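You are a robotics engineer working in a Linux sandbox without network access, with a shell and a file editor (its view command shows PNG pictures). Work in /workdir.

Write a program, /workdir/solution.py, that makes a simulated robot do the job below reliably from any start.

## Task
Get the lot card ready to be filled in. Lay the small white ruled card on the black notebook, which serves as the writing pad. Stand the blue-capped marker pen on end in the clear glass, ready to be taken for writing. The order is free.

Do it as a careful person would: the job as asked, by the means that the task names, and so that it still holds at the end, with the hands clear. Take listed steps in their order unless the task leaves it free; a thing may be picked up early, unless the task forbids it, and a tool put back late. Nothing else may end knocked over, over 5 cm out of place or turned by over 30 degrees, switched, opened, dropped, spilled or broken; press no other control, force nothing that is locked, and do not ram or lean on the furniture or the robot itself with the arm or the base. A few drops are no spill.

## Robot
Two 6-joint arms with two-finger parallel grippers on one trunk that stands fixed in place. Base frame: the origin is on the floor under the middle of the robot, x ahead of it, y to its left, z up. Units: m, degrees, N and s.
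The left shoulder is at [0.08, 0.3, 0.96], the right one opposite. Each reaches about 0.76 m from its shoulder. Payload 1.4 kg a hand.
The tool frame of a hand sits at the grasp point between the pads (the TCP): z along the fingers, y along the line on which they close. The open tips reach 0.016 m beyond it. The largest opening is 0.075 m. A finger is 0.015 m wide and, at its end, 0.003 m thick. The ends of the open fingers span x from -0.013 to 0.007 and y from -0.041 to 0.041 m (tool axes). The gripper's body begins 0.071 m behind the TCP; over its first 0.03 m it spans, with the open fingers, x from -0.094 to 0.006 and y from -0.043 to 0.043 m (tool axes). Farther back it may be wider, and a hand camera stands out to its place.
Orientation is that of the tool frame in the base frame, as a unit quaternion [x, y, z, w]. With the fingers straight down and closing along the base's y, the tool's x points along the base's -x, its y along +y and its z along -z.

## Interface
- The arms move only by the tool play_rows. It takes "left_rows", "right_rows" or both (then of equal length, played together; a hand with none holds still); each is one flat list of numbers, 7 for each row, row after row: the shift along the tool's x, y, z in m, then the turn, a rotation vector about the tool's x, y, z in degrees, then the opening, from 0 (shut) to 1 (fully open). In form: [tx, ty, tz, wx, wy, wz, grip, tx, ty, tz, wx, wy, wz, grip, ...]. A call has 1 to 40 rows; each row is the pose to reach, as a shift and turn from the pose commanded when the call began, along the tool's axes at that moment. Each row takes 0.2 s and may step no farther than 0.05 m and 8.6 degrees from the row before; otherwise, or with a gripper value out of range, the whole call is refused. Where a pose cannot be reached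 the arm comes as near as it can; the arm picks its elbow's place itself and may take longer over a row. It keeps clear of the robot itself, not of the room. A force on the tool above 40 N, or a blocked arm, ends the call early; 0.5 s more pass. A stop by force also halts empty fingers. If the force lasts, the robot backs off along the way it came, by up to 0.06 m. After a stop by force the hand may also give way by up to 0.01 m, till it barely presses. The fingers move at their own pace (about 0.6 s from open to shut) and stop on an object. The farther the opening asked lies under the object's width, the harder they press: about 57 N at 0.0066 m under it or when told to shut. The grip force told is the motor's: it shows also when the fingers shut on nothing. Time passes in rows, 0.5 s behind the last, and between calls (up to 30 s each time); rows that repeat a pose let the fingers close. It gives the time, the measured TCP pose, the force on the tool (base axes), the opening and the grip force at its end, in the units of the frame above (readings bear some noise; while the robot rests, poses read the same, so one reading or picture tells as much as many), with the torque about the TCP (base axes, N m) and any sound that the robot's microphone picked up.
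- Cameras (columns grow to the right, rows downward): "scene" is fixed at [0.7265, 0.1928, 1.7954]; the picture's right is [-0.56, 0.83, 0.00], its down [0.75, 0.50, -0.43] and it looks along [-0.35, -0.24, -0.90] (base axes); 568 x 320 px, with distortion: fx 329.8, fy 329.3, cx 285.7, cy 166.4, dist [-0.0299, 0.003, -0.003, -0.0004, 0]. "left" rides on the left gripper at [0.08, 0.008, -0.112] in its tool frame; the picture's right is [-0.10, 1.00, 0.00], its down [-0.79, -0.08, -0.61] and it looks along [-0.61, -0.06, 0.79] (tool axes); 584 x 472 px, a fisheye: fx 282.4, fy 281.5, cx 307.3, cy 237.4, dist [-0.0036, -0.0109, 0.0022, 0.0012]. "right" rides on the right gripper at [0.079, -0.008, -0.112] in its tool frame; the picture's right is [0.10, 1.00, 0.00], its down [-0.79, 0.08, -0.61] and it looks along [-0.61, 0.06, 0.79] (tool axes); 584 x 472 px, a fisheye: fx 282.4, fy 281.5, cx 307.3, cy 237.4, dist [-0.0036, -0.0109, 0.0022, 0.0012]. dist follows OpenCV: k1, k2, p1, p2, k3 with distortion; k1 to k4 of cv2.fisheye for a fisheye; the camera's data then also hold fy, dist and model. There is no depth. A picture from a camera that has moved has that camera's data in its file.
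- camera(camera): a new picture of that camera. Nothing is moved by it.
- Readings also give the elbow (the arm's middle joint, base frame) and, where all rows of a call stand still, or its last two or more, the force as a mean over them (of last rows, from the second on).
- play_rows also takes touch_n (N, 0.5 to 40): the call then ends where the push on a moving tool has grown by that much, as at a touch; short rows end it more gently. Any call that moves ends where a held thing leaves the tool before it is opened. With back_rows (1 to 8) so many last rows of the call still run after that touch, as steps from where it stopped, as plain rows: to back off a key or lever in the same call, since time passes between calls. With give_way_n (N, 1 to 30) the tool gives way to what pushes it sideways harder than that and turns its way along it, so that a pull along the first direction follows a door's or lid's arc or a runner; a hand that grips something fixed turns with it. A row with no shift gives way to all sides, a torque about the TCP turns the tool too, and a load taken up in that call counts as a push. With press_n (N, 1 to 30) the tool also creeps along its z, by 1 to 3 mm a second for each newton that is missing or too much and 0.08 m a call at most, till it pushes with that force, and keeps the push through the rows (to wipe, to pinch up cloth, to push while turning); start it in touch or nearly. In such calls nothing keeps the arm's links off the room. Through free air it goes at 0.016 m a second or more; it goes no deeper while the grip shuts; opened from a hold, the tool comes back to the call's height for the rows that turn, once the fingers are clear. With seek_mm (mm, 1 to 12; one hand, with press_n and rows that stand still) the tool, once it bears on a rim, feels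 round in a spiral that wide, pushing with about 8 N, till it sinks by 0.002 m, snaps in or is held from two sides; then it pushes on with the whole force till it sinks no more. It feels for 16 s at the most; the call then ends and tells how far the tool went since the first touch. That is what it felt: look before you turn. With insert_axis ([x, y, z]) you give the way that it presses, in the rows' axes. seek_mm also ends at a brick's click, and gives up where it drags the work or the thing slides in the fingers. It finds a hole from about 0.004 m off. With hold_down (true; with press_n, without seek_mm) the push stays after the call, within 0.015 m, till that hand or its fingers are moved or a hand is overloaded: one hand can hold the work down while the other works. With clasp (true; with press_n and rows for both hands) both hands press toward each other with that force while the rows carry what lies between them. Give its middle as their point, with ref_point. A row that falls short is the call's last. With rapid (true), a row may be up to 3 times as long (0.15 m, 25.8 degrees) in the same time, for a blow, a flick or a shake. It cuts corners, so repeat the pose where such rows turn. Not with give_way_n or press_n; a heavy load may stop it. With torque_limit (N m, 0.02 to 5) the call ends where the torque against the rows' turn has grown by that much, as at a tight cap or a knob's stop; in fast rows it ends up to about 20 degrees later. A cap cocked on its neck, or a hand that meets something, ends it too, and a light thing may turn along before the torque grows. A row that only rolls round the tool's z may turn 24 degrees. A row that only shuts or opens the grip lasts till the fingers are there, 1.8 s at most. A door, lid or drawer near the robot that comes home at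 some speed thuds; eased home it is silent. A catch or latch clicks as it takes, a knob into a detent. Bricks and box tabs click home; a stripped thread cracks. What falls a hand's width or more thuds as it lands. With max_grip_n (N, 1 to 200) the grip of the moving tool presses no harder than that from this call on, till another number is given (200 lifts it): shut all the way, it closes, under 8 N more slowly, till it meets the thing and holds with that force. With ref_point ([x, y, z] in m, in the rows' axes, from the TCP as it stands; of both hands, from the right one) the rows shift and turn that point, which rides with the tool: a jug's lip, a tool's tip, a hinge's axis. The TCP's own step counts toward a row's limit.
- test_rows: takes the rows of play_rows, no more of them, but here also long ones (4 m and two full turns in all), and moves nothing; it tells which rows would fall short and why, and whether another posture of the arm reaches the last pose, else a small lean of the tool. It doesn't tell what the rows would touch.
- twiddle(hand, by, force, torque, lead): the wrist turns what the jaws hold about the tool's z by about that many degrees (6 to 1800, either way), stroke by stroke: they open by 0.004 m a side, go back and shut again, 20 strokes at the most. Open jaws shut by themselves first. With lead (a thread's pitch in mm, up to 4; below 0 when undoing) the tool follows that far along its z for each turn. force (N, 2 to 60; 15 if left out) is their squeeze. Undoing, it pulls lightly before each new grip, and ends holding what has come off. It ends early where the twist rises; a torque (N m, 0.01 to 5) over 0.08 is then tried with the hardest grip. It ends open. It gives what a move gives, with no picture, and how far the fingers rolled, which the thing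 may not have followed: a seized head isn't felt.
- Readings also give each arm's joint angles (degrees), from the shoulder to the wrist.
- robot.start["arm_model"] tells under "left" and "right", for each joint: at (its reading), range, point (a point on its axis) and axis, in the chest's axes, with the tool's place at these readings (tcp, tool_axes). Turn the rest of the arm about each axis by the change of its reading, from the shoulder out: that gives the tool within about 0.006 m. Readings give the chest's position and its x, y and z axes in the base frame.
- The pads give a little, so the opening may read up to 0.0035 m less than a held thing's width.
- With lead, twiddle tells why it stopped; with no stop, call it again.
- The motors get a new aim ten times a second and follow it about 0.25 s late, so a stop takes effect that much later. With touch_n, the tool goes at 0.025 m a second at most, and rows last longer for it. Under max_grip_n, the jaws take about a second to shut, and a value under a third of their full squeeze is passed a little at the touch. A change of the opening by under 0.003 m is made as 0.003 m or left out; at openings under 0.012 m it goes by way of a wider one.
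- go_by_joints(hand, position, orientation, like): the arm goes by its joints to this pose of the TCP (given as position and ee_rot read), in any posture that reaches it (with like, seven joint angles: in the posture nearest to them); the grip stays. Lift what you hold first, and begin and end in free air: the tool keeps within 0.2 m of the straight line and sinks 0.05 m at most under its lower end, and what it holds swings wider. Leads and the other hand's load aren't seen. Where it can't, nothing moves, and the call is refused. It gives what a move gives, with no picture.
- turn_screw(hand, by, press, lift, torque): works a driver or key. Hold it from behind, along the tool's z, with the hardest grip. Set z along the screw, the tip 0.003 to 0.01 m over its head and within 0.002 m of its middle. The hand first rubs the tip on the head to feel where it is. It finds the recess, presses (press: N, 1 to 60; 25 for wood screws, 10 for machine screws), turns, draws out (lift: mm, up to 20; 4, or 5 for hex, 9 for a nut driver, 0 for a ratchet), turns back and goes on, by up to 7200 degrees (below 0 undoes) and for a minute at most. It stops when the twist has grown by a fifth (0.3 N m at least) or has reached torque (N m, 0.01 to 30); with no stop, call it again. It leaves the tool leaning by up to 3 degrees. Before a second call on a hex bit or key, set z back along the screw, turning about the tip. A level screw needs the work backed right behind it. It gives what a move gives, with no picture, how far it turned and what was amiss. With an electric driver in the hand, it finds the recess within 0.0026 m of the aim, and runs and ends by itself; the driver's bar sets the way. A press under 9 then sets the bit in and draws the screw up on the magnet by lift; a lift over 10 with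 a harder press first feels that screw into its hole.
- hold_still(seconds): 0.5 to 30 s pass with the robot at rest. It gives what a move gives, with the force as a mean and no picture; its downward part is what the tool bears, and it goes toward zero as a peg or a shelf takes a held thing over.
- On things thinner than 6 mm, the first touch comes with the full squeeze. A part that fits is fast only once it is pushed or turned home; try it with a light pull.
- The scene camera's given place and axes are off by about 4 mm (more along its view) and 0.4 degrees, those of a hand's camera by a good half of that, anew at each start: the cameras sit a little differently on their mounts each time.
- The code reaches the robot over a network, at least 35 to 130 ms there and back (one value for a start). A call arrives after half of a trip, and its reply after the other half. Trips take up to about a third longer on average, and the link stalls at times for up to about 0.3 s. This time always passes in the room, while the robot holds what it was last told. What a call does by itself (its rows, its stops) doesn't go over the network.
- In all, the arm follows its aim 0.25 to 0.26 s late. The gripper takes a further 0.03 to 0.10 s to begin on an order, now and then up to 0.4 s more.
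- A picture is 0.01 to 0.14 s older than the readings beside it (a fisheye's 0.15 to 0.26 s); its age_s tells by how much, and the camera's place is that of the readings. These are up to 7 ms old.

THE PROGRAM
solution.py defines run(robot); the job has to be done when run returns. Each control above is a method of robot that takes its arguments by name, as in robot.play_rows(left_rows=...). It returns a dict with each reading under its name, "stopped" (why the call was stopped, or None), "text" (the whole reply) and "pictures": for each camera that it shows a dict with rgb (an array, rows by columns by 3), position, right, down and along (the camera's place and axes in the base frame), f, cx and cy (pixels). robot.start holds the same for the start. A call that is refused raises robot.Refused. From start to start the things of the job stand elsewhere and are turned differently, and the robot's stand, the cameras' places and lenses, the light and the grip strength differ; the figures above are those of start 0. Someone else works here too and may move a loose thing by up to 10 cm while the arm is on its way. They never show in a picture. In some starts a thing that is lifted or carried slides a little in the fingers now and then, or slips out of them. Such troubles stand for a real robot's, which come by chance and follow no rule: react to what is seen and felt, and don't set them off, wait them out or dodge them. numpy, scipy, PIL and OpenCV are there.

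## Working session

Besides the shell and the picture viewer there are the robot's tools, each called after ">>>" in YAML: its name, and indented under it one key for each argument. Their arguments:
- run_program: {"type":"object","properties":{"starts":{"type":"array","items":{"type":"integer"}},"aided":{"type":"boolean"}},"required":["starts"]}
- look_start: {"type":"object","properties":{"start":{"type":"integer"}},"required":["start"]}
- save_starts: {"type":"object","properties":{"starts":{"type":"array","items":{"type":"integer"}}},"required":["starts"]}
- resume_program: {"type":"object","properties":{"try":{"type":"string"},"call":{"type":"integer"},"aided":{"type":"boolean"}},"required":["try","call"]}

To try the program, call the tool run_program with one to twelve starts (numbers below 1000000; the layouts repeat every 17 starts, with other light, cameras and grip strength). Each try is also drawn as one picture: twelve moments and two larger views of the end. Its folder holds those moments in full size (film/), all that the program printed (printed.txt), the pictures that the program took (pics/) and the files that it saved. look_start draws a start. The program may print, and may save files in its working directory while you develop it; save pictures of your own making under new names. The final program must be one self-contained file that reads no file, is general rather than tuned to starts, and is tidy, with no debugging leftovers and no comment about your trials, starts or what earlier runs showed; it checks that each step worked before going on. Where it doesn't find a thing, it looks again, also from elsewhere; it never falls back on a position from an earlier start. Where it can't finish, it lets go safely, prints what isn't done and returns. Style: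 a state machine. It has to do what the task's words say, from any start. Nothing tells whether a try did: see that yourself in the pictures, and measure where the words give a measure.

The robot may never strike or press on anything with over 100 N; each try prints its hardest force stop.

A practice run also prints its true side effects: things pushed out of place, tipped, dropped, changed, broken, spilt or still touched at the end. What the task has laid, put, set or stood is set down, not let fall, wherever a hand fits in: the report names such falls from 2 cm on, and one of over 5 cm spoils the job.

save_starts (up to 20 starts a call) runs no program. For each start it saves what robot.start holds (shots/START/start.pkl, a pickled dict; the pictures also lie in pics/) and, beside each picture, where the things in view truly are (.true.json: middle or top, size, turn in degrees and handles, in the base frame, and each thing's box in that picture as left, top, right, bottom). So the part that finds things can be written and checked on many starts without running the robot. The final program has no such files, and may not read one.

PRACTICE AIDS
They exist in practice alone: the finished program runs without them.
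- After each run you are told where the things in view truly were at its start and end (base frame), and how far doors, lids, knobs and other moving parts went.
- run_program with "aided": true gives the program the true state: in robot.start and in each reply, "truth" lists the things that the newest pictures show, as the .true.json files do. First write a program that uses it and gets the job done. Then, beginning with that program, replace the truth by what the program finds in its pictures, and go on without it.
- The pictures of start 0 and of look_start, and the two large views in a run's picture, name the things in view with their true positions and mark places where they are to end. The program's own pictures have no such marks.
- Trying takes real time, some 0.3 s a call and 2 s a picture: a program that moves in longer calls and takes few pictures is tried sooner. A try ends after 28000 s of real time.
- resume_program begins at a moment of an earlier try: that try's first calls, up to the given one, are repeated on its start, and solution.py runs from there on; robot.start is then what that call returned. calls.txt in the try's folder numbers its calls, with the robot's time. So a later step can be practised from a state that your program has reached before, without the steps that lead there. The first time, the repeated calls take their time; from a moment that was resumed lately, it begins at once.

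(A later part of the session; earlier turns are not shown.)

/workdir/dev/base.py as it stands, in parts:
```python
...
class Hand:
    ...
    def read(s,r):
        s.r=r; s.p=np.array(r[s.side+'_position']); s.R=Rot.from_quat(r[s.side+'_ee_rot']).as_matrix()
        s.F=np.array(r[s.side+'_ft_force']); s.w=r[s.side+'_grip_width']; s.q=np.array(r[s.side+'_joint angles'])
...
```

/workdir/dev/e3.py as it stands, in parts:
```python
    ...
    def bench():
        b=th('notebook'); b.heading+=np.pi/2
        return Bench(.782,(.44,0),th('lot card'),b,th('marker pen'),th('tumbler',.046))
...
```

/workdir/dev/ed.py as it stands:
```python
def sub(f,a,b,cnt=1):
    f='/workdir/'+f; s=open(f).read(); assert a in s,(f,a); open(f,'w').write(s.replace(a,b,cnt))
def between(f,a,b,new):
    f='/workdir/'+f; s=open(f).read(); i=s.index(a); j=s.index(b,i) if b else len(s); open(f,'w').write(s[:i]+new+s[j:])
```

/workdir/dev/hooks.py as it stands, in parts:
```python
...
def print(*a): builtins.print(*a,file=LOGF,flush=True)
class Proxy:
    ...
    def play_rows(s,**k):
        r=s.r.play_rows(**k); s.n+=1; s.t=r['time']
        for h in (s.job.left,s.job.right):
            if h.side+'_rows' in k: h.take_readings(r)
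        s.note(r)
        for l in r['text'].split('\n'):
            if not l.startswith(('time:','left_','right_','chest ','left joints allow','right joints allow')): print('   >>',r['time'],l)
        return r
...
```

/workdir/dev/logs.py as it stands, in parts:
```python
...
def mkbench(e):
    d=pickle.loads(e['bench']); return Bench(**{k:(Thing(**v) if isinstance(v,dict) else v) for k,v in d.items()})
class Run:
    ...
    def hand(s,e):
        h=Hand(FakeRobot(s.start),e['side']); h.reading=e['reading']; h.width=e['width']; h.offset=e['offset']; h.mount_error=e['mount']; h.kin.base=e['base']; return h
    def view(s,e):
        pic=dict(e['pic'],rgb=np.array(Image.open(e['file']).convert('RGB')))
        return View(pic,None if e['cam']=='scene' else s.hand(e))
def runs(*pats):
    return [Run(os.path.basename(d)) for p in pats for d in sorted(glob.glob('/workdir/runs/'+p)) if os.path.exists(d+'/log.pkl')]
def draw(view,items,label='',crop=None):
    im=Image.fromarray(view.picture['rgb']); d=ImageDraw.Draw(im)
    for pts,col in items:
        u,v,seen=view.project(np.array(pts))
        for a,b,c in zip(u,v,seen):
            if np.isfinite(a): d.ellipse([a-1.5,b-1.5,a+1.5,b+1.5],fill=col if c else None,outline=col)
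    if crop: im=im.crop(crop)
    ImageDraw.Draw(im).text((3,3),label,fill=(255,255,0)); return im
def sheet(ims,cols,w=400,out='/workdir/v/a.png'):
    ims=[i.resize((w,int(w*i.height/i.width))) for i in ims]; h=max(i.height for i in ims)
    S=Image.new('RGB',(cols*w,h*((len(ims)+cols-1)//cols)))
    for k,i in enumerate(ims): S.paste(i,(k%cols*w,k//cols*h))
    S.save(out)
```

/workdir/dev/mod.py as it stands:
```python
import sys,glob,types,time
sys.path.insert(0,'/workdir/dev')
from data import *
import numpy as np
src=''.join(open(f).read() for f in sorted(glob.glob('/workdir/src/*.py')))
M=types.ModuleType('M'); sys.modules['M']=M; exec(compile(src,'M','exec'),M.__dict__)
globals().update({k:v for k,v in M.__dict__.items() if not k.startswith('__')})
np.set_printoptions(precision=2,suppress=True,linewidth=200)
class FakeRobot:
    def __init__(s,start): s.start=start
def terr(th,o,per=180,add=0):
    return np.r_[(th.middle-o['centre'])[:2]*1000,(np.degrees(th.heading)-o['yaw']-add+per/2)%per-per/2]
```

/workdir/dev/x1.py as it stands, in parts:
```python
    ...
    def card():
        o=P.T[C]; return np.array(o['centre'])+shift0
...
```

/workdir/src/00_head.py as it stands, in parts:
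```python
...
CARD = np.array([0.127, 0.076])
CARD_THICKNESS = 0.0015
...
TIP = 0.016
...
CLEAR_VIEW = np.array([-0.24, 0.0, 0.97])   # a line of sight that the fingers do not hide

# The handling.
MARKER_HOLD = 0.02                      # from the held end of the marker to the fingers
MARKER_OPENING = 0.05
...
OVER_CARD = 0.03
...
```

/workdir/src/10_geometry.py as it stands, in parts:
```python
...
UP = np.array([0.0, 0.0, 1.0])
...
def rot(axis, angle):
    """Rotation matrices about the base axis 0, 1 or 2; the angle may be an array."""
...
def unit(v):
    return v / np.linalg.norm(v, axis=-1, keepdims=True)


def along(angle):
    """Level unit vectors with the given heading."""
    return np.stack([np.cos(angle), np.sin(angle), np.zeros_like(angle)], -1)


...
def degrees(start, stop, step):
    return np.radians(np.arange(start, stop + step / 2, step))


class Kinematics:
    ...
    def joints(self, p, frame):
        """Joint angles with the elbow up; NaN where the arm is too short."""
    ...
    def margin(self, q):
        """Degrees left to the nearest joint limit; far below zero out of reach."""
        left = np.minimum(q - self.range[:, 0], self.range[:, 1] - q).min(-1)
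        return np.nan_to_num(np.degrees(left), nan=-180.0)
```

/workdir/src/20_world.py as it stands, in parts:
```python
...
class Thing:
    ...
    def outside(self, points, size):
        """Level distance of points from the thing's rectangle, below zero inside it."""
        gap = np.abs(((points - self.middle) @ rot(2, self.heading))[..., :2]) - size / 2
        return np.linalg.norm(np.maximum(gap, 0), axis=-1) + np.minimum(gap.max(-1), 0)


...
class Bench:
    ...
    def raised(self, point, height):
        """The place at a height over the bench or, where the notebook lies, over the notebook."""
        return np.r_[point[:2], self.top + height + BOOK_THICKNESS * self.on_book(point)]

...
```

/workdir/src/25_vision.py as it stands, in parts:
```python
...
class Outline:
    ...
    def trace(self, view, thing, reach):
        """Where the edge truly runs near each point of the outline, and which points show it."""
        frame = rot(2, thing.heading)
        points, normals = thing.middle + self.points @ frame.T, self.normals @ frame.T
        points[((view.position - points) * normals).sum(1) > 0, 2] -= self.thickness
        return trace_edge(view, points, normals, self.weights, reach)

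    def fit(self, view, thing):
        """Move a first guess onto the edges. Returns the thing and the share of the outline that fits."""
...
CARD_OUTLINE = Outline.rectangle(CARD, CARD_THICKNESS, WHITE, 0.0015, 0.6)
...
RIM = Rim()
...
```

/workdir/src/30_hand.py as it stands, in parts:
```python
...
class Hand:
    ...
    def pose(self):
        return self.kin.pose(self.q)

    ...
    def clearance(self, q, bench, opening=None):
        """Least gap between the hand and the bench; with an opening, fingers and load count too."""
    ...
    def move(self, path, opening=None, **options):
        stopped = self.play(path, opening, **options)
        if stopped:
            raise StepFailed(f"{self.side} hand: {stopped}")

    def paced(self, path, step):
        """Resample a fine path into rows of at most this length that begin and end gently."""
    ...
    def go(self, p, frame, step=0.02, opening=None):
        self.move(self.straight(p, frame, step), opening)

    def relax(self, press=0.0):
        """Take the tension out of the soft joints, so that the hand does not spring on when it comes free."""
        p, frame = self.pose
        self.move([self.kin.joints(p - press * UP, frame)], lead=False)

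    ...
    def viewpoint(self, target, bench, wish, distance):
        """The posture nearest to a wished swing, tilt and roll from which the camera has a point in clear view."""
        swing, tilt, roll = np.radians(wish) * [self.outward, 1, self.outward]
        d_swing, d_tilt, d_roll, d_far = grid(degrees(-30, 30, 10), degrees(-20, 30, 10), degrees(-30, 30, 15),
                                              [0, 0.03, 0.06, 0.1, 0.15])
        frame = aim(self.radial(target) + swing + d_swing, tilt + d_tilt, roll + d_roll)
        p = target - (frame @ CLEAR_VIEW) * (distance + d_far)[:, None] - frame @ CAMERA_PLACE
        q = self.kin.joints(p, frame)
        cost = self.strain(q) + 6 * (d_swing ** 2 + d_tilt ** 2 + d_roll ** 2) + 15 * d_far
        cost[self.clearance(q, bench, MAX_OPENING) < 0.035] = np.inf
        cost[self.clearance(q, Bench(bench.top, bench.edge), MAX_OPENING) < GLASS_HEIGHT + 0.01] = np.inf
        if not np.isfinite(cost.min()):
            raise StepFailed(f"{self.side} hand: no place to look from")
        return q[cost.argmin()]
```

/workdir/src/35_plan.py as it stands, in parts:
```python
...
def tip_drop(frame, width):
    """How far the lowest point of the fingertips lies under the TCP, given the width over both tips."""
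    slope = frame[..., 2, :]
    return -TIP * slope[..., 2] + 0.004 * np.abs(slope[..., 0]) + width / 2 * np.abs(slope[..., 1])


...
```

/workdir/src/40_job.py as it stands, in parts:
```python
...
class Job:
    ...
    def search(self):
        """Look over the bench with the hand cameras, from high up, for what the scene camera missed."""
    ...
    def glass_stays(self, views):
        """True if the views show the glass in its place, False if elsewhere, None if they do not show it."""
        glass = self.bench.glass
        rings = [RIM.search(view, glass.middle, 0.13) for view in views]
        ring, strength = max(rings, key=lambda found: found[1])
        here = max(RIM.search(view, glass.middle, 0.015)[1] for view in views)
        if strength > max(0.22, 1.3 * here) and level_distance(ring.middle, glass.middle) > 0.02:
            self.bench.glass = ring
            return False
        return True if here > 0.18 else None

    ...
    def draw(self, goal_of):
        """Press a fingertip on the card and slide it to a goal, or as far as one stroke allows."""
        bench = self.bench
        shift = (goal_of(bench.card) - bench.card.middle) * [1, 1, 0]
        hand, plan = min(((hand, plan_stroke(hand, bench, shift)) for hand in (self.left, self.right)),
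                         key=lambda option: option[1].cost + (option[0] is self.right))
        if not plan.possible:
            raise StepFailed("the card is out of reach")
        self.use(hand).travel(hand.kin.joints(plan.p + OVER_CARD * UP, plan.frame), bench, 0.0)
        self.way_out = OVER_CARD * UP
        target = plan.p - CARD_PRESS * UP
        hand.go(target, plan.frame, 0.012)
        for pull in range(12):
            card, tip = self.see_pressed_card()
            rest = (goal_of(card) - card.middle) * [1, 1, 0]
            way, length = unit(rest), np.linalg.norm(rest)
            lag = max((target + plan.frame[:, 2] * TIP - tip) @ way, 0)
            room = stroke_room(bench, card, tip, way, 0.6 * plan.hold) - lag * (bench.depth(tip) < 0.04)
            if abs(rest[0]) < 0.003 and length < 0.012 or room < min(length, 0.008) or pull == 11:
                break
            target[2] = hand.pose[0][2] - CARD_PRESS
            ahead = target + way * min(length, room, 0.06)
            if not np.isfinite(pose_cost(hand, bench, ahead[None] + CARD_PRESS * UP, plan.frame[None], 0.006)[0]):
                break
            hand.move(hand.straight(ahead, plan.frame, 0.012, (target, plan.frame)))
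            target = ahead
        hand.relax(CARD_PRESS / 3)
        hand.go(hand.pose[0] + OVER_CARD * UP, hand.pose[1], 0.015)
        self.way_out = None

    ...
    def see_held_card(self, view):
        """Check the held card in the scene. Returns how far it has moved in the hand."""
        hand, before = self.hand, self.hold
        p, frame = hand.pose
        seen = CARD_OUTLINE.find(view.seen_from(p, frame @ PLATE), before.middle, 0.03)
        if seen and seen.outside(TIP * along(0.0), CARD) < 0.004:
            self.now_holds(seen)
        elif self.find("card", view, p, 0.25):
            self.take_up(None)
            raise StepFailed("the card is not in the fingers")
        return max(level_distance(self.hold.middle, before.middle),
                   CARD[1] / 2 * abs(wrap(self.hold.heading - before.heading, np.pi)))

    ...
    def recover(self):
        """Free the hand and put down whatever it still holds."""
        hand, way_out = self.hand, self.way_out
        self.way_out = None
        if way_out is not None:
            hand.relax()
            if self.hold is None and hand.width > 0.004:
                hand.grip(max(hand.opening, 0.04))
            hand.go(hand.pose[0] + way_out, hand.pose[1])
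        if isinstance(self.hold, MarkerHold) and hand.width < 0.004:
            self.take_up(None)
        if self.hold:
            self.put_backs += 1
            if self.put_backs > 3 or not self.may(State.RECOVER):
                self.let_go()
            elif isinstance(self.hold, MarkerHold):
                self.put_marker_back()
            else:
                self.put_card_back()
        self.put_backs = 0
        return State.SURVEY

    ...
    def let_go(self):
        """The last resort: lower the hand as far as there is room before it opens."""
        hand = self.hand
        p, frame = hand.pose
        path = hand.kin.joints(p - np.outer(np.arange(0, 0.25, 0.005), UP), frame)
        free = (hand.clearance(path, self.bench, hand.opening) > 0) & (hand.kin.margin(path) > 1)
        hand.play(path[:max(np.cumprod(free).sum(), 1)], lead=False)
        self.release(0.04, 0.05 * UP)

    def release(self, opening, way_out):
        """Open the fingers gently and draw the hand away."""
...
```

```bash
cd /workdir; sed -n 8,40p runs/025_start14/log.txt | cut -c1-170; sed -n 8,30p runs/025_start31/log.txt | cut -c1-170; sed -n 26,42p runs/025_start14/calls.txt | cut -c1-200; cat dev/t_show.py
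```

```text
INSPECT_GLASS t=47 call 25 c[-4  6] b[-4  4] m[-4  5] g[-5  5]
    standing 1 0.00
TAKE_MARKER t=52 call 27 c[-4  6] b[-4  4] m[-4  5] g[-7  4]
    [moved marker pen t=63.9] [-7. -1.  1.] to [ 535. -133.  792.] 93.0 24 tcp dist 55
    [held marker pen t=66.9] [27.6  2.9 61.1] tilt 54
   >> 66.9 stopped in row 11 (right hand): the held thing left the tool; the commanded pose is now the measured one
TAKE_MARKER: right hand: stopped in row 11 (right hand): the held thing left the tool; the commanded pose is now the measured one
RECOVER t=67 call 36 c[-4  6] b[-4  4] m- g[-7  4]
RECOVER: right hand: a straight move leaves the arm's reach
RECOVER t=68 call 37 c[-4  6] b[-4  4] m- g[-7  4]
SURVEY t=68 call 37 c[-4  6] b[-4  4] m- g[-7  4]
INSPECT_GLASS t=74 call 39 c[-4  6] b[-4  4] m[-3  5] g[-4  5]
    standing 1 0.00
TAKE_MARKER t=78 call 41 c[-4  6] b[-4  4] m[-3  5] g[-6  4]
    [moved marker pen t=89.6] [-6. -1.  0.] to [ 535. -115.  792.] 94.0 63 tcp dist 54
    [held marker pen t=92.7] [37.2  8.8 67.4] tilt 54
   >> 92.7 stopped in row 11 (right hand): the held thing left the tool; the commanded pose is now the measured one
TAKE_MARKER: right hand: stopped in row 11 (right hand): the held thing left the tool; the commanded pose is now the measured one
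RECOVER t=93 call 50 c[-4  6] b[-4  4] m- g[-6  4]
    [held marker pen t=95.8] [ 38.1  25.8 127.7] tilt 54
SURVEY t=96 call 52 c[-4  6] b[-4  4] m- g[-6  4]
INSPECT_GLASS t=101 call 54 c[-4  6] b[-4  4] m[-4  4] g[-4  5]
    standing 1 0.00
TAKE_MARKER t=106 call 56 c[-4  6] b[-4  4] m[-4  4] g[-7  5]
    [moved marker pen t=119.5] [-5. -1.  0.] to [ 538. -105.  792.] 99.0 71 tcp dist 56
    [held marker pen t=122.4] [46.3  2.2  6.5] tilt 70
    hold mid [47.5  0.  10.1] ang 90 cap moved 0.0
STAND_MARKER t=122 call 68 c[-4  6] b[-4  4] m- g[-7  5]
    [held marker pen t=128.0] [40.7  4.8  4.6] tilt 89
    hold mid [49.5  0.   7.7] ang 94 cap moved 7.9
    glass stays True ['0.00/0.15', '0.68/0.68']
    glass stays True ['-0.04/0.15', '0.66/0.66']
    lowered True reached -5 marker-glass [-9. -4. 34.] tilt 89 lean 0
SURVEY t=47 call 24 c[ 6 -5] b[ 3 -5] m[ 5 -5] g[-26 -53]
INSPECT_GLASS t=47 call 25 c[ 6 -5] b[ 3 -5] m[ 5 -5] g[ 4 -2]
    standing 1 0.00
TAKE_MARKER t=52 call 27 c[ 6 -5] b[ 3 -5] m[ 5 -5] g[ 1 -5]
    [held marker pen t=68.8] [47.5  2.8 61.9] tilt 18
   >> 68.8 stopped in row 10 (right hand): the held thing left the tool; the commanded pose is now the measured one
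TAKE_MARKER: right hand: stopped in row 10 (right hand): the held thing left the tool; the commanded pose is now the measured one
RECOVER t=69 call 38 c[ 6 -5] b[ 3 -5] m- g[ 1 -5]
RECOVER: right hand: a straight move leaves the arm's reach
RECOVER t=70 call 39 c[ 6 -5] b[ 3 -5] m- g[ 1 -5]
SURVEY t=70 call 39 c[ 6 -5] b[ 3 -5] m- g[ 1 -5]
INSPECT_GLASS t=75 call 41 c[ 6 -5] b[ 3 -5] m[ 5 -7] g[ 4 -2]
    standing 1 0.00
TAKE_MARKER t=80 call 43 c[ 6 -5] b[ 3 -5] m[ 5 -7] g[ 1 -5]
    [held marker pen t=97.5] [43.3  8.1 27.2] tilt 13
    hold mid [45.4  0.  33.7] ang 65 butt moved 3.6
STAND_MARKER t=98 call 55 c[ 6 -5] b[ 3 -5] m- g[ 1 -5]
    [held marker pen t=102.8] [41.3  5.2 35.1] tilt 91
    hold mid [47.2  0.  34.6] ang 65 butt moved 2.0
    glass stays True ['0.11/0.25', '0.31/0.31']
    glass stays False ['0.30/0.30', '0.14/0.19']
    lowered False reached 103 marker-glass [ -1.   4. 139.] tilt 91 lean 0
    [held marker pen t=116.3] [37.5  3.2 31.6] tilt 66
26 52.3 s play_rows
27 52.3 s camera
28 54.5 s play_rows
29 54.6 s camera
30 58.1 s play_rows
31 59.3 s play_rows
32 59.4 s camera
33 61.5 s play_rows
34 63.9 s play_rows
35 64.0 s camera
36 66.9 s play_rows
37 68.1 s play_rows
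38 73.7 s play_rows
39 73.7 s camera
40 78.0 s play_rows
41 78.1 s camera
42 80.3 s play_rows
from logs import *
r=Run(sys.argv[1]); a,b=int(sys.argv[2]),int(sys.argv[3]); ims=[]; np.set_printoptions(precision=0)
for e in r.log:
    if a<=e['n']<=b:
        v=r.view(e); h=r.hand(e); p,R=h.pose; B=mkbench(e); it=[]
        if B.marker: it.append((B.marker.middle+np.outer(np.linspace(-.5,.5,8)*MARKER_LENGTH,along(B.marker.heading)),(0,255,0)))
        if B.glass: it.append((B.glass.middle+GLASS_RADIUS*Rim.SPOKES[::2],(255,255,0)))
        if B.card: it.append((B.card.corners(CARD),(0,255,255)))
        if B.book: it.append((B.book.corners(BOOK),(255,0,255)))
        print(e['n'],e['cam'],e['state'],'p',p*1000,'q',np.degrees(h.q),'w %.4f'%h.width,'top %.0f'%(B.top*1000),{k[:4]:(np.array(e['T'][k]['centre'])*1000,e['T'][k]['tilt']) for k in sys.argv[4:] if k in e['T']})
        ims.append(draw(v,it,'%d %s'%(e['n'],e['state'])))
sheet(ims[:12],min(4,len(ims)),400 if len(ims)>3 else 530)
```

```bash
cd /workdir/dev; cat > t_cl.py <<'EOF'
from logs import *
ims=[]; np.set_printoptions(precision=0)
for r in runs(*sys.argv[1:]):
    L=open(r.dir+'/log.txt').read()
    for k,e in enumerate(r.log):
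        if e['state']=='TAKE_MARKER' and e['cam']!='scene' and e['width']<.025 and e['hold'] is None and e['width']>.008:
            h=r.hand(e); p,R=h.pose; m=np.array(e['T']['marker pen']['centre']); ax=along(np.radians(e['T']['marker pen']['yaw']))
            nxt=r.log[k+1]; ok=nxt['hold'] is not None
            bank=np.degrees(np.arcsin(R[2,1])); tilt=np.degrees(np.arccos(-R[2,2]))
            rel=(m+r.shift-p)@R; a=ax@R; piv=rel-a*rel[0]/a[0]
            print(r.name,e['n'],'ok' if ok else 'LOST','w %.1f'%(e['width']*1000),'bank %.0f tilt %.0f'%(bank,tilt),'pivot',piv*1000,'tip z %.1f'%(1000*(p[2]-tip_drop(R,.024)-.782-r.shift[2])),'roll',e['T']['marker pen']['tilt'],'z',m[2],'q',np.degrees(h.q))
            if not ok or len(ims)%2: ims.append(draw(r.view(e),[],r.name+' %d %s'%(e['n'],ok),(200,100,420,360)))
sheet(ims[:16],8,200)
EOF
python t_cl.py '019*' '022*' '025*'
```

```text
019_start17 34 ok w 15.8 bank -15 tilt 15 pivot [ 0. -0. 11.] tip z 0.7 roll 6 z 0.791 q [ 31.  64.  49.  57. 102. -41.]
019_start18 34 ok w 19.2 bank 0 tilt 41 pivot [ 0. -2.  6.] tip z -1.3 roll 2 z 0.791 q [  36.   44.  106.   20.  130. -106.]
019_start19 39 ok w 15.7 bank -0 tilt 25 pivot [ 0. -1.  3.] tip z -3.7 roll 55 z 0.792 q [  7.  49.  77.  39. 110.  52.]
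019_start21 34 ok w 18.7 bank -0 tilt 35 pivot [0. 1. 6.] tip z -1.3 roll 4 z 0.791 q [  7.  62.  53.  55.  56. -73.]
019_start22 42 ok w 17.1 bank 0 tilt 25 pivot [ 0. -4.  5.] tip z -1.6 roll 127 z 0.792 q [  6.  31. 109.  15.  88.  -5.]
019_start23 34 ok w 18.9 bank -0 tilt 25 pivot [ 0. -1.  8.] tip z -0.1 roll 1 z 0.791 q [ 31.  38.  96.  29. 110.  48.]
019_start25 38 LOST w 16.8 bank -10 tilt 28 pivot [ 0. -2. 11.] tip z -0.2 roll 48 z 0.79 q [ 16.  48.  80.  25.  83. -34.]
019_start25 52 LOST w 16.8 bank -15 tilt 21 pivot [-0. -3. 13.] tip z 0.0 roll 53 z 0.79 q [ 22.  64.  48.  48.  97. -29.]
019_start29 36 ok w 18.9 bank -0 tilt 41 pivot [0. 6. 3.] tip z -3.4 roll 0 z 0.791 q [ 7. 43. 96.  0. 87. -4.]
019_start29 93 ok w 18.9 bank -0 tilt 40 pivot [0. 6. 3.] tip z -3.5 roll 1 z 0.791 q [ 6. 42. 98. -1. 87. -4.]
019_start29 147 ok w 18.4 bank -0 tilt 25 pivot [0. 5. 2.] tip z -5.7 roll 16 z 0.791 q [ 6. 52. 74. 29. 88. -4.]
022_start20 34 ok w 17.6 bank -21 tilt 26 pivot [ 0.  0. 12.] tip z -0.3 roll 2 z 0.791 q [  4.  65.  48.  49.  72. -99.]
022_start24 34 LOST w 16.6 bank -0 tilt 26 pivot [ 0. -2.  8.] tip z -0.1 roll 0 z 0.791 q [ 31.  58.  58.  51. 113.  60.]
022_start24 49 ok w 15.4 bank 4 tilt 25 pivot [0. 1. 7.] tip z -1.2 roll 0 z 0.791 q [ 36.  47.  80.  40. 111.  65.]
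022_start24 64 LOST w 15.6 bank 0 tilt 25 pivot [ 0. -0.  6.] tip z -1.7 roll 1 z 0.791 q [  9.  38.  96.  25.  74. -36.]
022_start24 78 ok w 15.4 bank 0 tilt 36 pivot [ 0. -2.  5.] tip z -2.4 roll 1 z 0.791 q [  6.  34. 108.  11.  67. -37.]
022_start26 35 ok w 19.0 bank 10 tilt 27 pivot [ 0.  2. 13.] tip z 2.1 roll 3 z 0.791 q [ 27.  57.  61.  50. 114.  85.]
022_start27 55 ok w 18.9 bank -0 tilt 31 pivot [ 0. -3.  5.] tip z -2.5 roll 1 z 0.791 q [ 28.  42.  91.  31. 117.  58.]
022_start28 41 ok w 15.7 bank -0 tilt 25 pivot [0. 2. 4.] tip z -3.6 roll 146 z 0.791 q [ 34.  50.  75.  45. 113.  64.]
022_start30 36 ok w 15.4 bank -0 tilt 30 pivot [0. 1. 9.] tip z 1.2 roll 1 z 0.791 q [ 37.  45.  86.  31. 114.  51.]
022_start30 101 ok w 15.4 bank -0 tilt 30 pivot [0. 1. 9.] tip z 1.2 roll 0 z 0.791 q [ 38.  44.  86.  31. 115.  52.]
022_start30 165 ok w 15.6 bank -0 tilt 25 pivot [0. 0. 9.] tip z 1.0 roll 1 z 0.791 q [ 36.  46.  81.  37. 111.  52.]
022_start30 241 ok w 18.2 bank 16 tilt 19 pivot [ 0. -0. 12.] tip z 0.9 roll 2 z 0.791 q [20. 61. 54. 47. 85. 41.]
022_start31 39 ok w 15.6 bank 5 tilt 21 pivot [0. 7. 8.] tip z -1.8 roll 3 z 0.791 q [-10.  61.  60.  58.  69.  78.]
022_start31 56 ok w 15.6 bank 6 tilt 8 pivot [0. 6. 6.] tip z -3.0 roll 0 z 0.791 q [-5. 55. 67. 53. 84. 84.]
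022_start32 35 ok w 19.4 bank -0 tilt 25 pivot [0. 0. 4.] tip z -3.4 roll 1 z 0.791 q [ 27.  37. 100.  23. 105.  33.]
022_start33 38 ok w 18.8 bank 5 tilt 7 pivot [ 0. -2.  2.] tip z -6.1 roll 1 z 0.791 q [14. 61. 56. 59. 84. 76.]
025_start14 35 LOST w 18.5 bank -10 tilt 10 pivot [0. 2. 6.] tip z -2.0 roll 24 z 0.792 q [ 31.  62.  53.  57.  95. -63.]
025_start14 49 LOST w 16.6 bank -15 tilt 15 pivot [0. 2. 7.] tip z -1.7 roll 63 z 0.792 q [ 33.  58.  61.  48.  97. -63.]
025_start14 66 ok w 16.7 bank -15 tilt 15 pivot [0. 1. 7.] tip z -1.8 roll 71 z 0.792 q [ 34.  57.  61.  47.  96. -66.]
025_start15 35 ok w 17.5 bank -1 tilt 25 pivot [-0. -1.  3.] tip z -2.6 roll 26 z 0.793 q [ 27.  36. 101.  22. 105.  33.]
025_start25 39 ok w 15.6 bank -3 tilt 25 pivot [ 0. -2.  8.] tip z -0.4 roll 10 z 0.791 q [ 15.  50.  76.  32.  78. -33.]
025_start30 35 ok w 15.4 bank -0 tilt 30 pivot [0. 1. 9.] tip z 1.2 roll 0 z 0.791 q [ 37.  45.  86.  31. 114.  51.]
025_start31 37 LOST w 18.7 bank -10 tilt 11 pivot [ 0. -3. 10.] tip z 0.7 roll 19 z 0.792 q [ 28.  59.  57.  53.  90. -65.]
025_start31 53 ok w 15.6 bank 5 tilt 26 pivot [0. 7. 7.] tip z -2.7 roll 13 z 0.791 q [ 1. 58. 67. 51. 65. 85.]
025_start34 35 ok w 15.6 bank -16 tilt 16 pivot [ 0.  0. 10.] tip z 0.4 roll 7 z 0.791 q [ 32.  64.  48.  57. 102. -41.]
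025_start35 34 ok w 18.5 bank -0 tilt 41 pivot [0. 1. 2.] tip z -2.9 roll 18 z 0.792 q [  36.   44.  107.   19.  130. -106.]
025_start36 35 ok w 15.6 bank -1 tilt 30 pivot [0. 2. 8.] tip z 0.2 roll 0 z 0.791 q [ 21.  45.  84.  34. 116.  56.]
025_start8 34 ok w 15.5 bank -10 tilt 27 pivot [0. 0. 8.] tip z -1.6 roll 5 z 0.791 q [ 17.  46.  83.  24.  84. -34.]
025_start9 35 ok w 19.2 bank -4 tilt 22 pivot [ 0.  1. 11.] tip z 2.8 roll 16 z 0.792 q [ 35.  68.  46.  64. 111. -87.]
```

View /workdir/v/a.png

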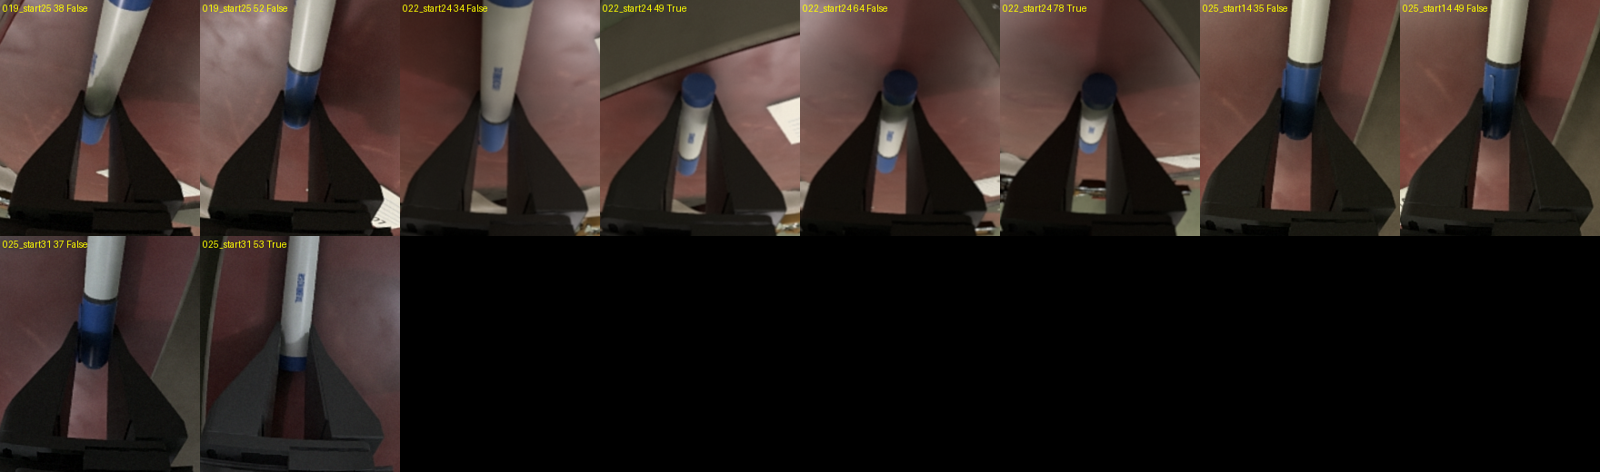

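```bash
cd /workdir; cat > solution.py <<'EOF'
import numpy as np
from scipy.spatial.transform import Rotation as Ro
def run(robot):
    r=robot.start
    R=Ro.from_quat(r['right_ee_rot']).as_matrix()
    def show(r,tag):
        T={o['name']:o for o in r.get('truth',[])}; m=T.get('marker pen')
        p=np.array(r['right_position'])
        print(tag,'t%.1f'%r['time'],np.round(p*1000),'w',r['right_grip_width'],'F',r['right_grasp_force'],m and (np.round((np.array(m['centre'])-p)@R*1000),m['centre'][2],m['yaw'],m['tilt']),r['stopped'] or '')
    up=R.T@[0,0,1]
    for k in range(12):
        r=robot.play_rows(right_rows=[*(up*0.006),0,0,0,0]); show(r,'up')
        if r['right_grip_width']<.005: break
        if k in (4,):
            for j in range(3): r=robot.play_rows(right_rows=[0,0,0,0,0,0,0]*10); show(r,'wait')
EOF
```

```text
(no output)
```

>>> resume_program:
  try: "025_start14"
  call: 35
  aided: true

```text
start 14: the program ran to its end; ended at 81 s after 15 calls; force stops 0; side effects: none; picture: runs/026_start14/film.png
truly, at the start (base frame, m): lot card middle [0.595, 0.105, 0.783], turned -132.0 degrees; notebook middle [0.612, 0.33, 0.788], turned 161.0 degrees; marker pen middle [0.542, -0.132, 0.791], turned 93.0 degrees; tumbler middle [0.623, -0.21, 0.828], turned 126.0 degrees; paper offcut middle [0.802, 0.373, 0.785], turned -90.0 degrees; paper offcut middle [0.813, 0.318, 0.787], turned -89.0 degrees; large carrier bag middle [0.625, -0.657, 0.782], its own corners [[0.505, -0.5, 0.782], [0.505, -0.82, 0.782], [0.745, -0.82, 0.782], [0.745, -0.5, 0.784]], 100% lying open; paper offcut middle [0.823, 0.38, 0.787], turned -90.0 degrees
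truly, at the end (base frame, m): lot card middle [0.595, 0.105, 0.783], turned -132.0 degrees; notebook middle [0.612, 0.33, 0.788], turned 161.0 degrees; marker pen middle [0.535, -0.125, 0.799], turned 96.0 degrees; tumbler middle [0.623, -0.21, 0.828], turned 126.0 degrees; kitchen scale tare button middle [0.544, 0.785, 0.801], slid to -0.0 (shut 0.0, open 0.002)
truly, parts that move: kitchen scale tare button slides from 0 (shut) to 2 (open) mm: -0 at the start, -0 to -0 on the way, -0 at the end
up t64.8 [529. -88. 800.] w 0.0185 F 48.9 (array([46., -2.,  8.]), 0.792, 93.0, 23) 
up t65.5 [529. -88. 803.] w 0.0185 F 49.0 (array([46., -2.,  9.]), 0.795, 93.0, 23) 
up t66.3 [528. -89. 806.] w 0.0185 F 49.0 (array([46., -2.,  9.]), 0.798, 93.0, 23) 
up t67.1 [527. -90. 810.] w 0.0185 F 49.3 (array([46., -1.,  8.]), 0.802, 93.0, 22) 
up t67.8 [526. -90. 813.] w 0.0185 F 49.1 (array([47., -2.,  9.]), 0.805, 93.0, 22) 
wait t70.4 [526. -89. 813.] w 0.0185 F 49.4 (array([47., -2.,  9.]), 0.805, 93.0, 22) 
wait t73.0 [527. -89. 813.] w 0.0185 F 49.5 (array([46., -2.,  9.]), 0.805, 93.0, 22) 
wait t75.5 [527. -90. 814.] w 0.0185 F 49.2 (array([45., -2.,  8.]), 0.806, 93.0, 22) 
up t76.3 [527. -90. 819.] w 0.0185 F 48.9 (array([45., -2.,  9.]), 0.81, 93.0, 22) 
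up t77.1 [527. -90. 823.] w 0.0185 F 49.0 (array([46., -2.,  9.]), 0.814, 93.0, 22) 
up t77.8 [525. -90. 824.] w 0.0185 F 49.3 (array([46., -1.,  9.]), 0.816, 93.0, 22) 
up t78.6 [529. -90. 835.] w 0.0185 F 48.7 (array([45., -1.,  9.]), 0.827, 93.0, 22) 
up t79.4 [527. -90. 839.] w 0.0184 F 48.8 (array([45., -2.,  9.]), 0.831, 92.0, 24) 
up t80.1 [526. -90. 842.] w 0.0184 F 48.3 (array([46., -1.,  9.]), 0.834, 92.0, 24) 
up t80.9 [527. -89. 851.] w 0.0194 F 0.1 (array([35.,  2., 56.]), 0.795, 97.0, 49)
```

>>> resume_program:
  try: "025_start31"
  call: 37
  aided: true

```text
start 31: the program ran to its end; ended at 83 s after 14 calls; force stops 0; side effects: none; picture: runs/027_start31/film.png
truly, at the start (base frame, m): lot card middle [0.595, 0.105, 0.783], turned -132.0 degrees; notebook middle [0.612, 0.33, 0.788], turned 161.0 degrees; marker pen middle [0.542, -0.132, 0.791], turned 93.0 degrees; tumbler middle [0.623, -0.21, 0.828], turned 126.0 degrees; paper offcut middle [0.813, 0.318, 0.787], turned -89.0 degrees; paper offcut middle [0.802, 0.373, 0.785], turned -90.0 degrees; large carrier bag middle [0.625, -0.657, 0.782], its own corners [[0.505, -0.5, 0.782], [0.505, -0.82, 0.782], [0.745, -0.82, 0.782], [0.745, -0.5, 0.784]], 100% lying open; paper offcut middle [0.823, 0.38, 0.787], turned -90.0 degrees
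truly, at the end (base frame, m): lot card middle [0.595, 0.105, 0.783], turned -132.0 degrees; notebook middle [0.612, 0.33, 0.788], turned 161.0 degrees; marker pen middle [0.532, -0.134, 0.792], turned 93.0 degrees; tumbler middle [0.653, -0.16, 0.828], turned 126.0 degrees; kitchen scale tare button middle [0.544, 0.785, 0.801], slid to -0.0 (shut 0.0, open 0.002)
truly, parts that move: kitchen scale tare button slides from 0 (shut) to 2 (open) mm: -0 at the start, -0 to -0 on the way, -0 at the end
up t66.8 [534. -89. 801.] w 0.0187 F 46.8 (array([44., -2.,  5.]), 0.792, 93.0, 19) 
up t67.6 [534. -89. 801.] w 0.0187 F 47.2 (array([44., -2.,  5.]), 0.792, 93.0, 19) 
up t68.4 [530. -90. 802.] w 0.0187 F 46.6 (array([45., -2.,  6.]), 0.793, 93.0, 18) 
up t69.2 [531. -91. 806.] w 0.0187 F 45.8 (array([44., -1.,  7.]), 0.796, 92.0, 21) 
up t70.0 [530. -92. 809.] w 0.0187 F 46.4 (array([45., -1.,  7.]), 0.798, 92.0, 21) 
wait t72.5 [530. -92. 809.] w 0.0187 F 46.0 (array([45., -1.,  8.]), 0.798, 92.0, 21) 
wait t75.1 [530. -92. 809.] w 0.0187 F 45.7 (array([45., -1.,  7.]), 0.799, 92.0, 21) 
wait t77.6 [530. -92. 810.] w 0.0187 F 46.2 (array([45., -1.,  7.]), 0.799, 92.0, 21) 
up t78.4 [530. -92. 813.] w 0.0187 F 46.1 (array([45., -1.,  6.]), 0.803, 92.0, 21) 
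up t79.2 [529. -92. 818.] w 0.0187 F 46.5 (array([45., -1.,  7.]), 0.807, 92.0, 21) 
up t79.9 [530. -92. 822.] w 0.0187 F 46.1 (array([45., -1.,  8.]), 0.811, 92.0, 21) 
up t80.7 [530. -93. 827.] w 0.0187 F 46.6 (array([44., -1.,  7.]), 0.817, 92.0, 20) 
up t81.5 [530. -92. 833.] w 0.0196 F 0.0 (array([43.,  2., 34.]), 0.796, 92.0, 43) 
up t82.5 [530. -92. 836.] w 0.0 F 41.5 (array([46.,  5., 40.]), 0.792, 93.0, 54) stopped in row 1 (right hand): the held thing left the tool; the commanded pose is now the measured one
```

```bash
cd /workdir; cat > /tmp/e4.py <<'EOF'
from ed import *
J='src/40_job.py'; H='src/30_hand.py'
sub(H,'''    def relax(self''','''    def withdraw(self, shift, step=0.02):
        """Move straight by a shift, or by as much of it as the arm can."""
        p, frame = self.pose
        path = self.kin.joints(np.linspace(p, p + shift, 25), frame)
        count = 1 + np.cumprod(self.kin.margin(path[1:] - self.offset) > 1).sum()
        if count > 1:
            self.move(self.paced(path[:count], step))

    def relax(self''')
sub(J,'hand.go(hand.pose[0] + way_out, hand.pose[1])','hand.withdraw(way_out)',2)
sub(J,'hand.go(hand.pose[0] + OVER_CARD * UP, hand.pose[1], 0.015)','hand.withdraw(self.way_out, 0.015)')
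between(J,'        p, frame = hand.pose\n        path = hand.kin.joints(p - np.outer(np.arange(0, 0.25','        self.release(0.04, 0.05','''        hand.withdraw(-max(hand.clearance(hand.q, self.bench, hand.opening), 0) * UP, 0.012)
''')
EOF
PYTHONPATH=dev python /tmp/e4.py; grep -B6 -A6 "not on the card" runs/025_start9/log.txt | cut -c1-150; sed -n 27,50p runs/025_start31/log.txt | cut -c1-150; grep -h lowered runs/025*/log.txt
```

```text
    glass stays True ['-0.02/0.16', '0.34/0.34']
    lowered True reached -5 marker-glass [-3.  2. 34.] tilt 91 lean 0
INSPECT_GLASS t=96 call 55 c[2 8] b[-1  8] m- g[-6  6]
    standing 2 1.00
SURVEY t=103 call 59 c[2 8] b[-1  8] m- g[-7  6]
SLIDE_CARD t=106 call 61 c[2 8] b[-1  8] m- g[0 5]
SLIDE_CARD: the fingertip is not on the card
RECOVER t=114 call 64 c[-1  9] b[-1  8] m- g[0 5]
SURVEY t=117 call 66 c[-1  9] b[-1  8] m- g[0 5]
    standing 1 1.00
SLIDE_CARD t=122 call 68 c[3 8] b[-1  8] m- g[0 5]
    pressed: y 64 depth 182 tip 232 inside 12 c[ 0 10]  left tilt 35 roll 86
    pressed: y 69 depth 152 tip 183 inside 32 c[0 7]  left tilt 37 roll 87
    glass stays True ['0.11/0.25', '0.31/0.31']
    glass stays False ['0.30/0.30', '0.14/0.19']
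    lowered False reached 103 marker-glass [ -1.   4. 139.] tilt 91 lean 0
    [held marker pen t=116.3] [37.5  3.2 31.6] tilt 66
    [held marker pen t=119.6] [43.1  5.8 30.6] tilt 55
    [held marker pen t=122.5] [41.2  5.4 34.8] tilt 91
    hold mid [45.9  0.  36.8] ang 59 butt moved 9.7
    glass stays True ['0.06/0.23', '-0.00/0.38']
    hold mid [45.1  0.  38. ] ang 58 butt moved 3.2
    glass stays True ['0.14/0.21', '0.02/0.32']
    glass stays True ['0.34/0.36', '0.06/0.35']
    lowered True reached -4 marker-glass [-13.  12.  34.] tilt 85 lean 0
    [moved marker pen t=136.6] [-5.  3. -1.] to [ 634. -144.  861.] -22.0 90 tcp dist 57
INSPECT_GLASS t=138 call 86 c[ 6 -5] b[ 3 -5] m- g[-9  3]
    standing 2 0.94
SURVEY t=144 call 90 c[ 6 -5] b[ 3 -5] m- g[-7 -4]
SLIDE_CARD t=149 call 92 c[ 6 -5] b[ 3 -5] m- g[ 4 -3]
    pressed: y 99 depth 104 tip 137 inside 16 c[ 6 -5]  left tilt 22 roll 86
    pressed: y 86 depth 78 tip 96 inside 24 c[ 3 -7]  left tilt 25 roll 88
    pressed: y 79 depth 43 tip 45 inside 18 c[ 3 -7]  left tilt 25 roll 91
    pressed: y 79 depth 28 tip 28 inside 17 c[ 3 -7]  left tilt 26 roll 91
TAKE_CARD t=165 call 103 c[ 2 -6] b[ 3 -5] m- g[ 4 -3]
    [moved lot card t=183.9] [1. 2. 7.] to [524.  87. 790.] -128.0 7 tcp dist 60
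    [held lot card t=187.8] [ 6.5  0.4 58.9] tilt 20
    lowered True reached -5 marker-glass [-9. -4. 34.] tilt 89 lean 0
    lowered True reached -13 marker-glass [ 0. -4. 34.] tilt 92 lean 0
    lowered True reached -3 marker-glass [ 6.  3. 34.] tilt 90 lean 0
    lowered True reached 2 marker-glass [-2. -3. 34.] tilt 90 lean 0
    lowered False reached 103 marker-glass [ -1.   4. 139.] tilt 91 lean 0
    lowered True reached -4 marker-glass [-13.  12.  34.] tilt 85 lean 0
    lowered True reached -6 marker-glass [ 3.  6. 34.] tilt 87 lean 5
    lowered True reached -5 marker-glass [-3.  0. 34.] tilt 90 lean 0
    lowered True reached 3 marker-glass [-5.  6. 34.] tilt 88 lean 6
    lowered True reached -4 marker-glass [-2.  1. 34.] tilt 90 lean 0
    lowered True reached -5 marker-glass [-3.  2. 34.] tilt 91 lean 0
```

```bash
cd /workdir/dev; python t_show.py 025_start31 56 84 tumbler | cut -c1-170
```

```text
57 right STAND_MARKER p [ 644. -157. 1027.] q [ 24.  46.  49.  33. 137.  30.] w 0.0156 top 785 {'tumb': (array([ 653., -160.,  828.]), 0)}
58 scene STAND_MARKER p [ 644. -157. 1027.] q [ 24.  46.  49.  33. 137.  30.] w 0.0156 top 785 {'tumb': (array([ 653., -160.,  828.]), 0)}
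64 right STAND_MARKER p [ 645. -159.  917.] q [ 24.  48.  71.   9. 137.  30.] w 0.0156 top 785 {'tumb': (array([ 653., -160.,  828.]), 0)}
65 scene STAND_MARKER p [ 645. -159.  917.] q [ 24.  48.  71.   9. 137.  30.] w 0.0156 top 785 {'tumb': (array([ 653., -160.,  828.]), 0)}
68 right STAND_MARKER p [ 529. -177. 1019.] q [15. 21. 76. 43. 90.  0.] w 0.0156 top 785 {'tumb': (array([ 653., -160.,  828.]), 0)}
70 right STAND_MARKER p [ 588. -157.  991.] q [ 15.  48.  36.  68. 102.  62.] w 0.0156 top 785 {'tumb': (array([ 653., -160.,  828.]), 0)}
72 right STAND_MARKER p [ 632. -149. 1027.] q [ 26.  44.  52.  33. 138.  32.] w 0.0156 top 785 {'tumb': (array([ 653., -160.,  828.]), 0)}
73 scene STAND_MARKER p [ 632. -149. 1027.] q [ 26.  44.  52.  33. 138.  32.] w 0.0156 top 785 {'tumb': (array([ 653., -160.,  828.]), 0)}
75 right STAND_MARKER p [ 634. -153. 1026.] q [ 23.  46.  45.  41. 130.  30.] w 0.0156 top 785 {'tumb': (array([ 653., -160.,  828.]), 0)}
76 scene STAND_MARKER p [ 634. -153. 1026.] q [ 23.  46.  45.  41. 130.  30.] w 0.0156 top 785 {'tumb': (array([ 653., -160.,  828.]), 0)}
82 right STAND_MARKER p [ 636. -154.  919.] q [ 23.  46.  70.  16. 130.  30.] w 0.0156 top 785 {'tumb': (array([ 652., -159.,  828.]), 0)}
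83 scene STAND_MARKER p [ 636. -154.  919.] q [ 23.  46.  70.  16. 130.  30.] w 0.0156 top 785 {'tumb': (array([ 652., -159.,  828.]), 0)}
```

View /workdir/v/a.png

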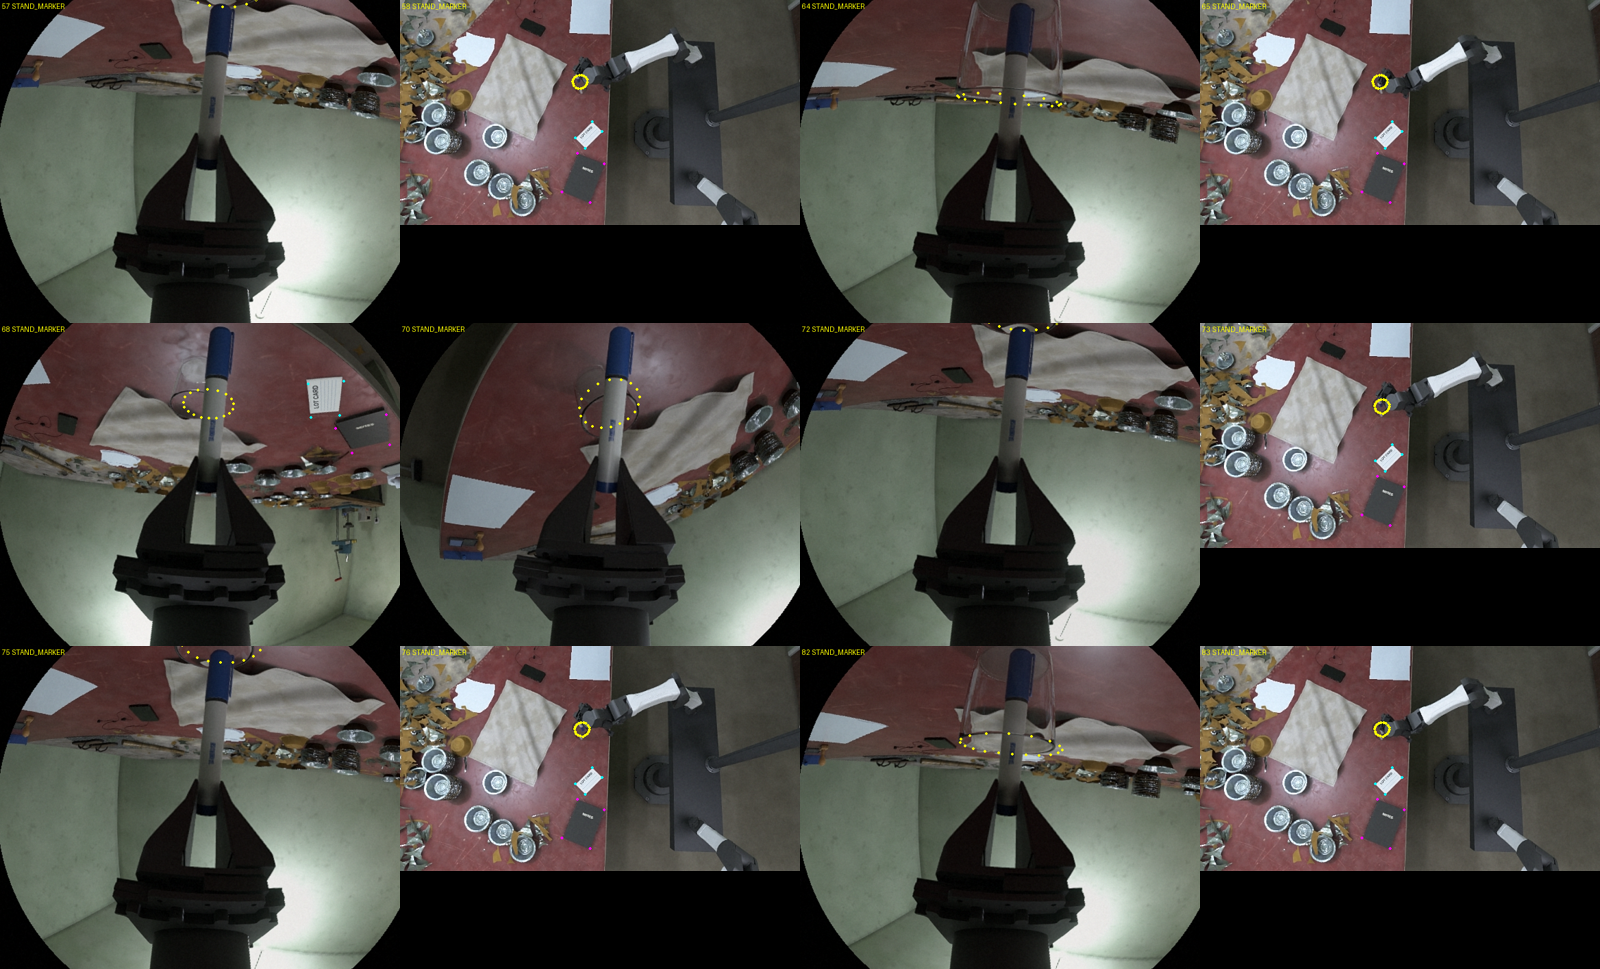

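```bash
cd /workdir; cat > /tmp/e5.py <<'EOF'
from ed import *
J='src/40_job.py'; H='src/30_hand.py'
sub(J,'''        rings = [RIM.search(view, glass.middle, 0.13) for view in views]
''','''        views = [view for view in views if unit(view.position - glass.middle)[2] > 0.35]
        rings = [RIM.search(view, glass.middle, 0.13) for view in views]
''')
sub(H,'''        p = target - (frame @ CLEAR_VIEW) * (distance''','''        sight = VIEW_PAST_LOAD if len(self.load) else CLEAR_VIEW
        p = target - (frame @ sight) * (distance''')
sub('src/00_head.py','''
# The handling.''','''VIEW_PAST_LOAD = np.array([-0.23, 0.3, 0.93])   # one that a held marker does not hide either

# The handling.''')
EOF
PYTHONPATH=dev python /tmp/e5.py; cd dev;  python t_show.py 025_start9 60 72 'lot card' | cut -c1-170
```

```text
61 scene SURVEY p [ 264. -588.  948.] q [-55.  10. 100.  50.  89.   1.] w 0.0402 top 782 {'lot ': (array([622.,  55., 783.]), 0)}
64 left SLIDE_CARD p [666.  56. 795.] q [18. 71. 46. 28. 87. 86.] w 0.0000 top 782 {'lot ': (array([625.,  54., 783.]), 0)}
68 scene SURVEY p [264. 599. 946.] q [-55.  13.  97.  54.  93.   1.] w 0.0000 top 782 {'lot ': (array([625.,  54., 783.]), 0)}
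71 left SLIDE_CARD p [669.  57. 796.] q [18. 72. 44. 29. 87. 86.] w 0.0000 top 782 {'lot ': (array([627.,  54., 783.]), 0)}
```

View /workdir/v/a.png

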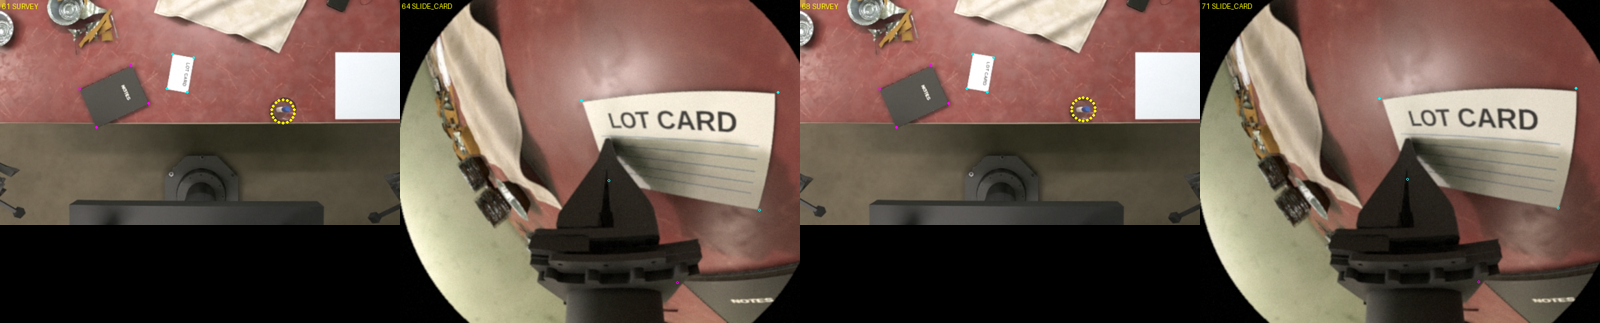

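```bash
cd /workdir/dev; cat > t_p1.py <<'EOF'
from logs import *
np.set_printoptions(precision=0); ims=[]; S=[]
for r in runs(*sys.argv[1:]):
    for e in r.log:
        if e['state']=='SLIDE_CARD' and e['cam']!='scene':
            v=r.view(e); h=r.hand(e); p,frame=h.pose; bench=mkbench(e)
            tip=p+frame[:,2]*TIP; level=bench.raised(tip,CARD_THICKNESS)
            dz=(level[2]-p[2]+tip_drop(frame,.004)); v.position=v.position+dz*UP
            g=CARD_OUTLINE.search(v,level,.07,bench.card.heading+degrees(-30,30,5)); c,share=CARD_OUTLINE.fit(v,g); S.append(share)
            if share<.4 or c.outside(tip,CARD)>-.005:
                print(r.name,e['n'],'share %.2f'%share,'dz %.1f'%(dz*1000),'inside %.0f'%(-1000*c.outside(tip,CARD)),terr(c,e['T']['lot card']),terr(g,e['T']['lot card']))
                edge,found=CARD_OUTLINE.trace(v,c,.008)
                ims.append(draw(v,[(c.middle+CARD_OUTLINE.points@rot(2,c.heading).T,(0,255,0)),(edge[found],(255,0,0))],r.name+' %d'%e['n']))
print(len(S),np.percentile(S,[0,5,25,50])*100); sheet(ims[:6],3,530)
EOF
python t_p1.py '025*' '022*'
```

```text
025_start9 64 share 0.25 dz 2.2 inside -14 [ -8. -45.  -0.] [ -1. -32.   5.]
96 [25. 50. 62. 67.]
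```

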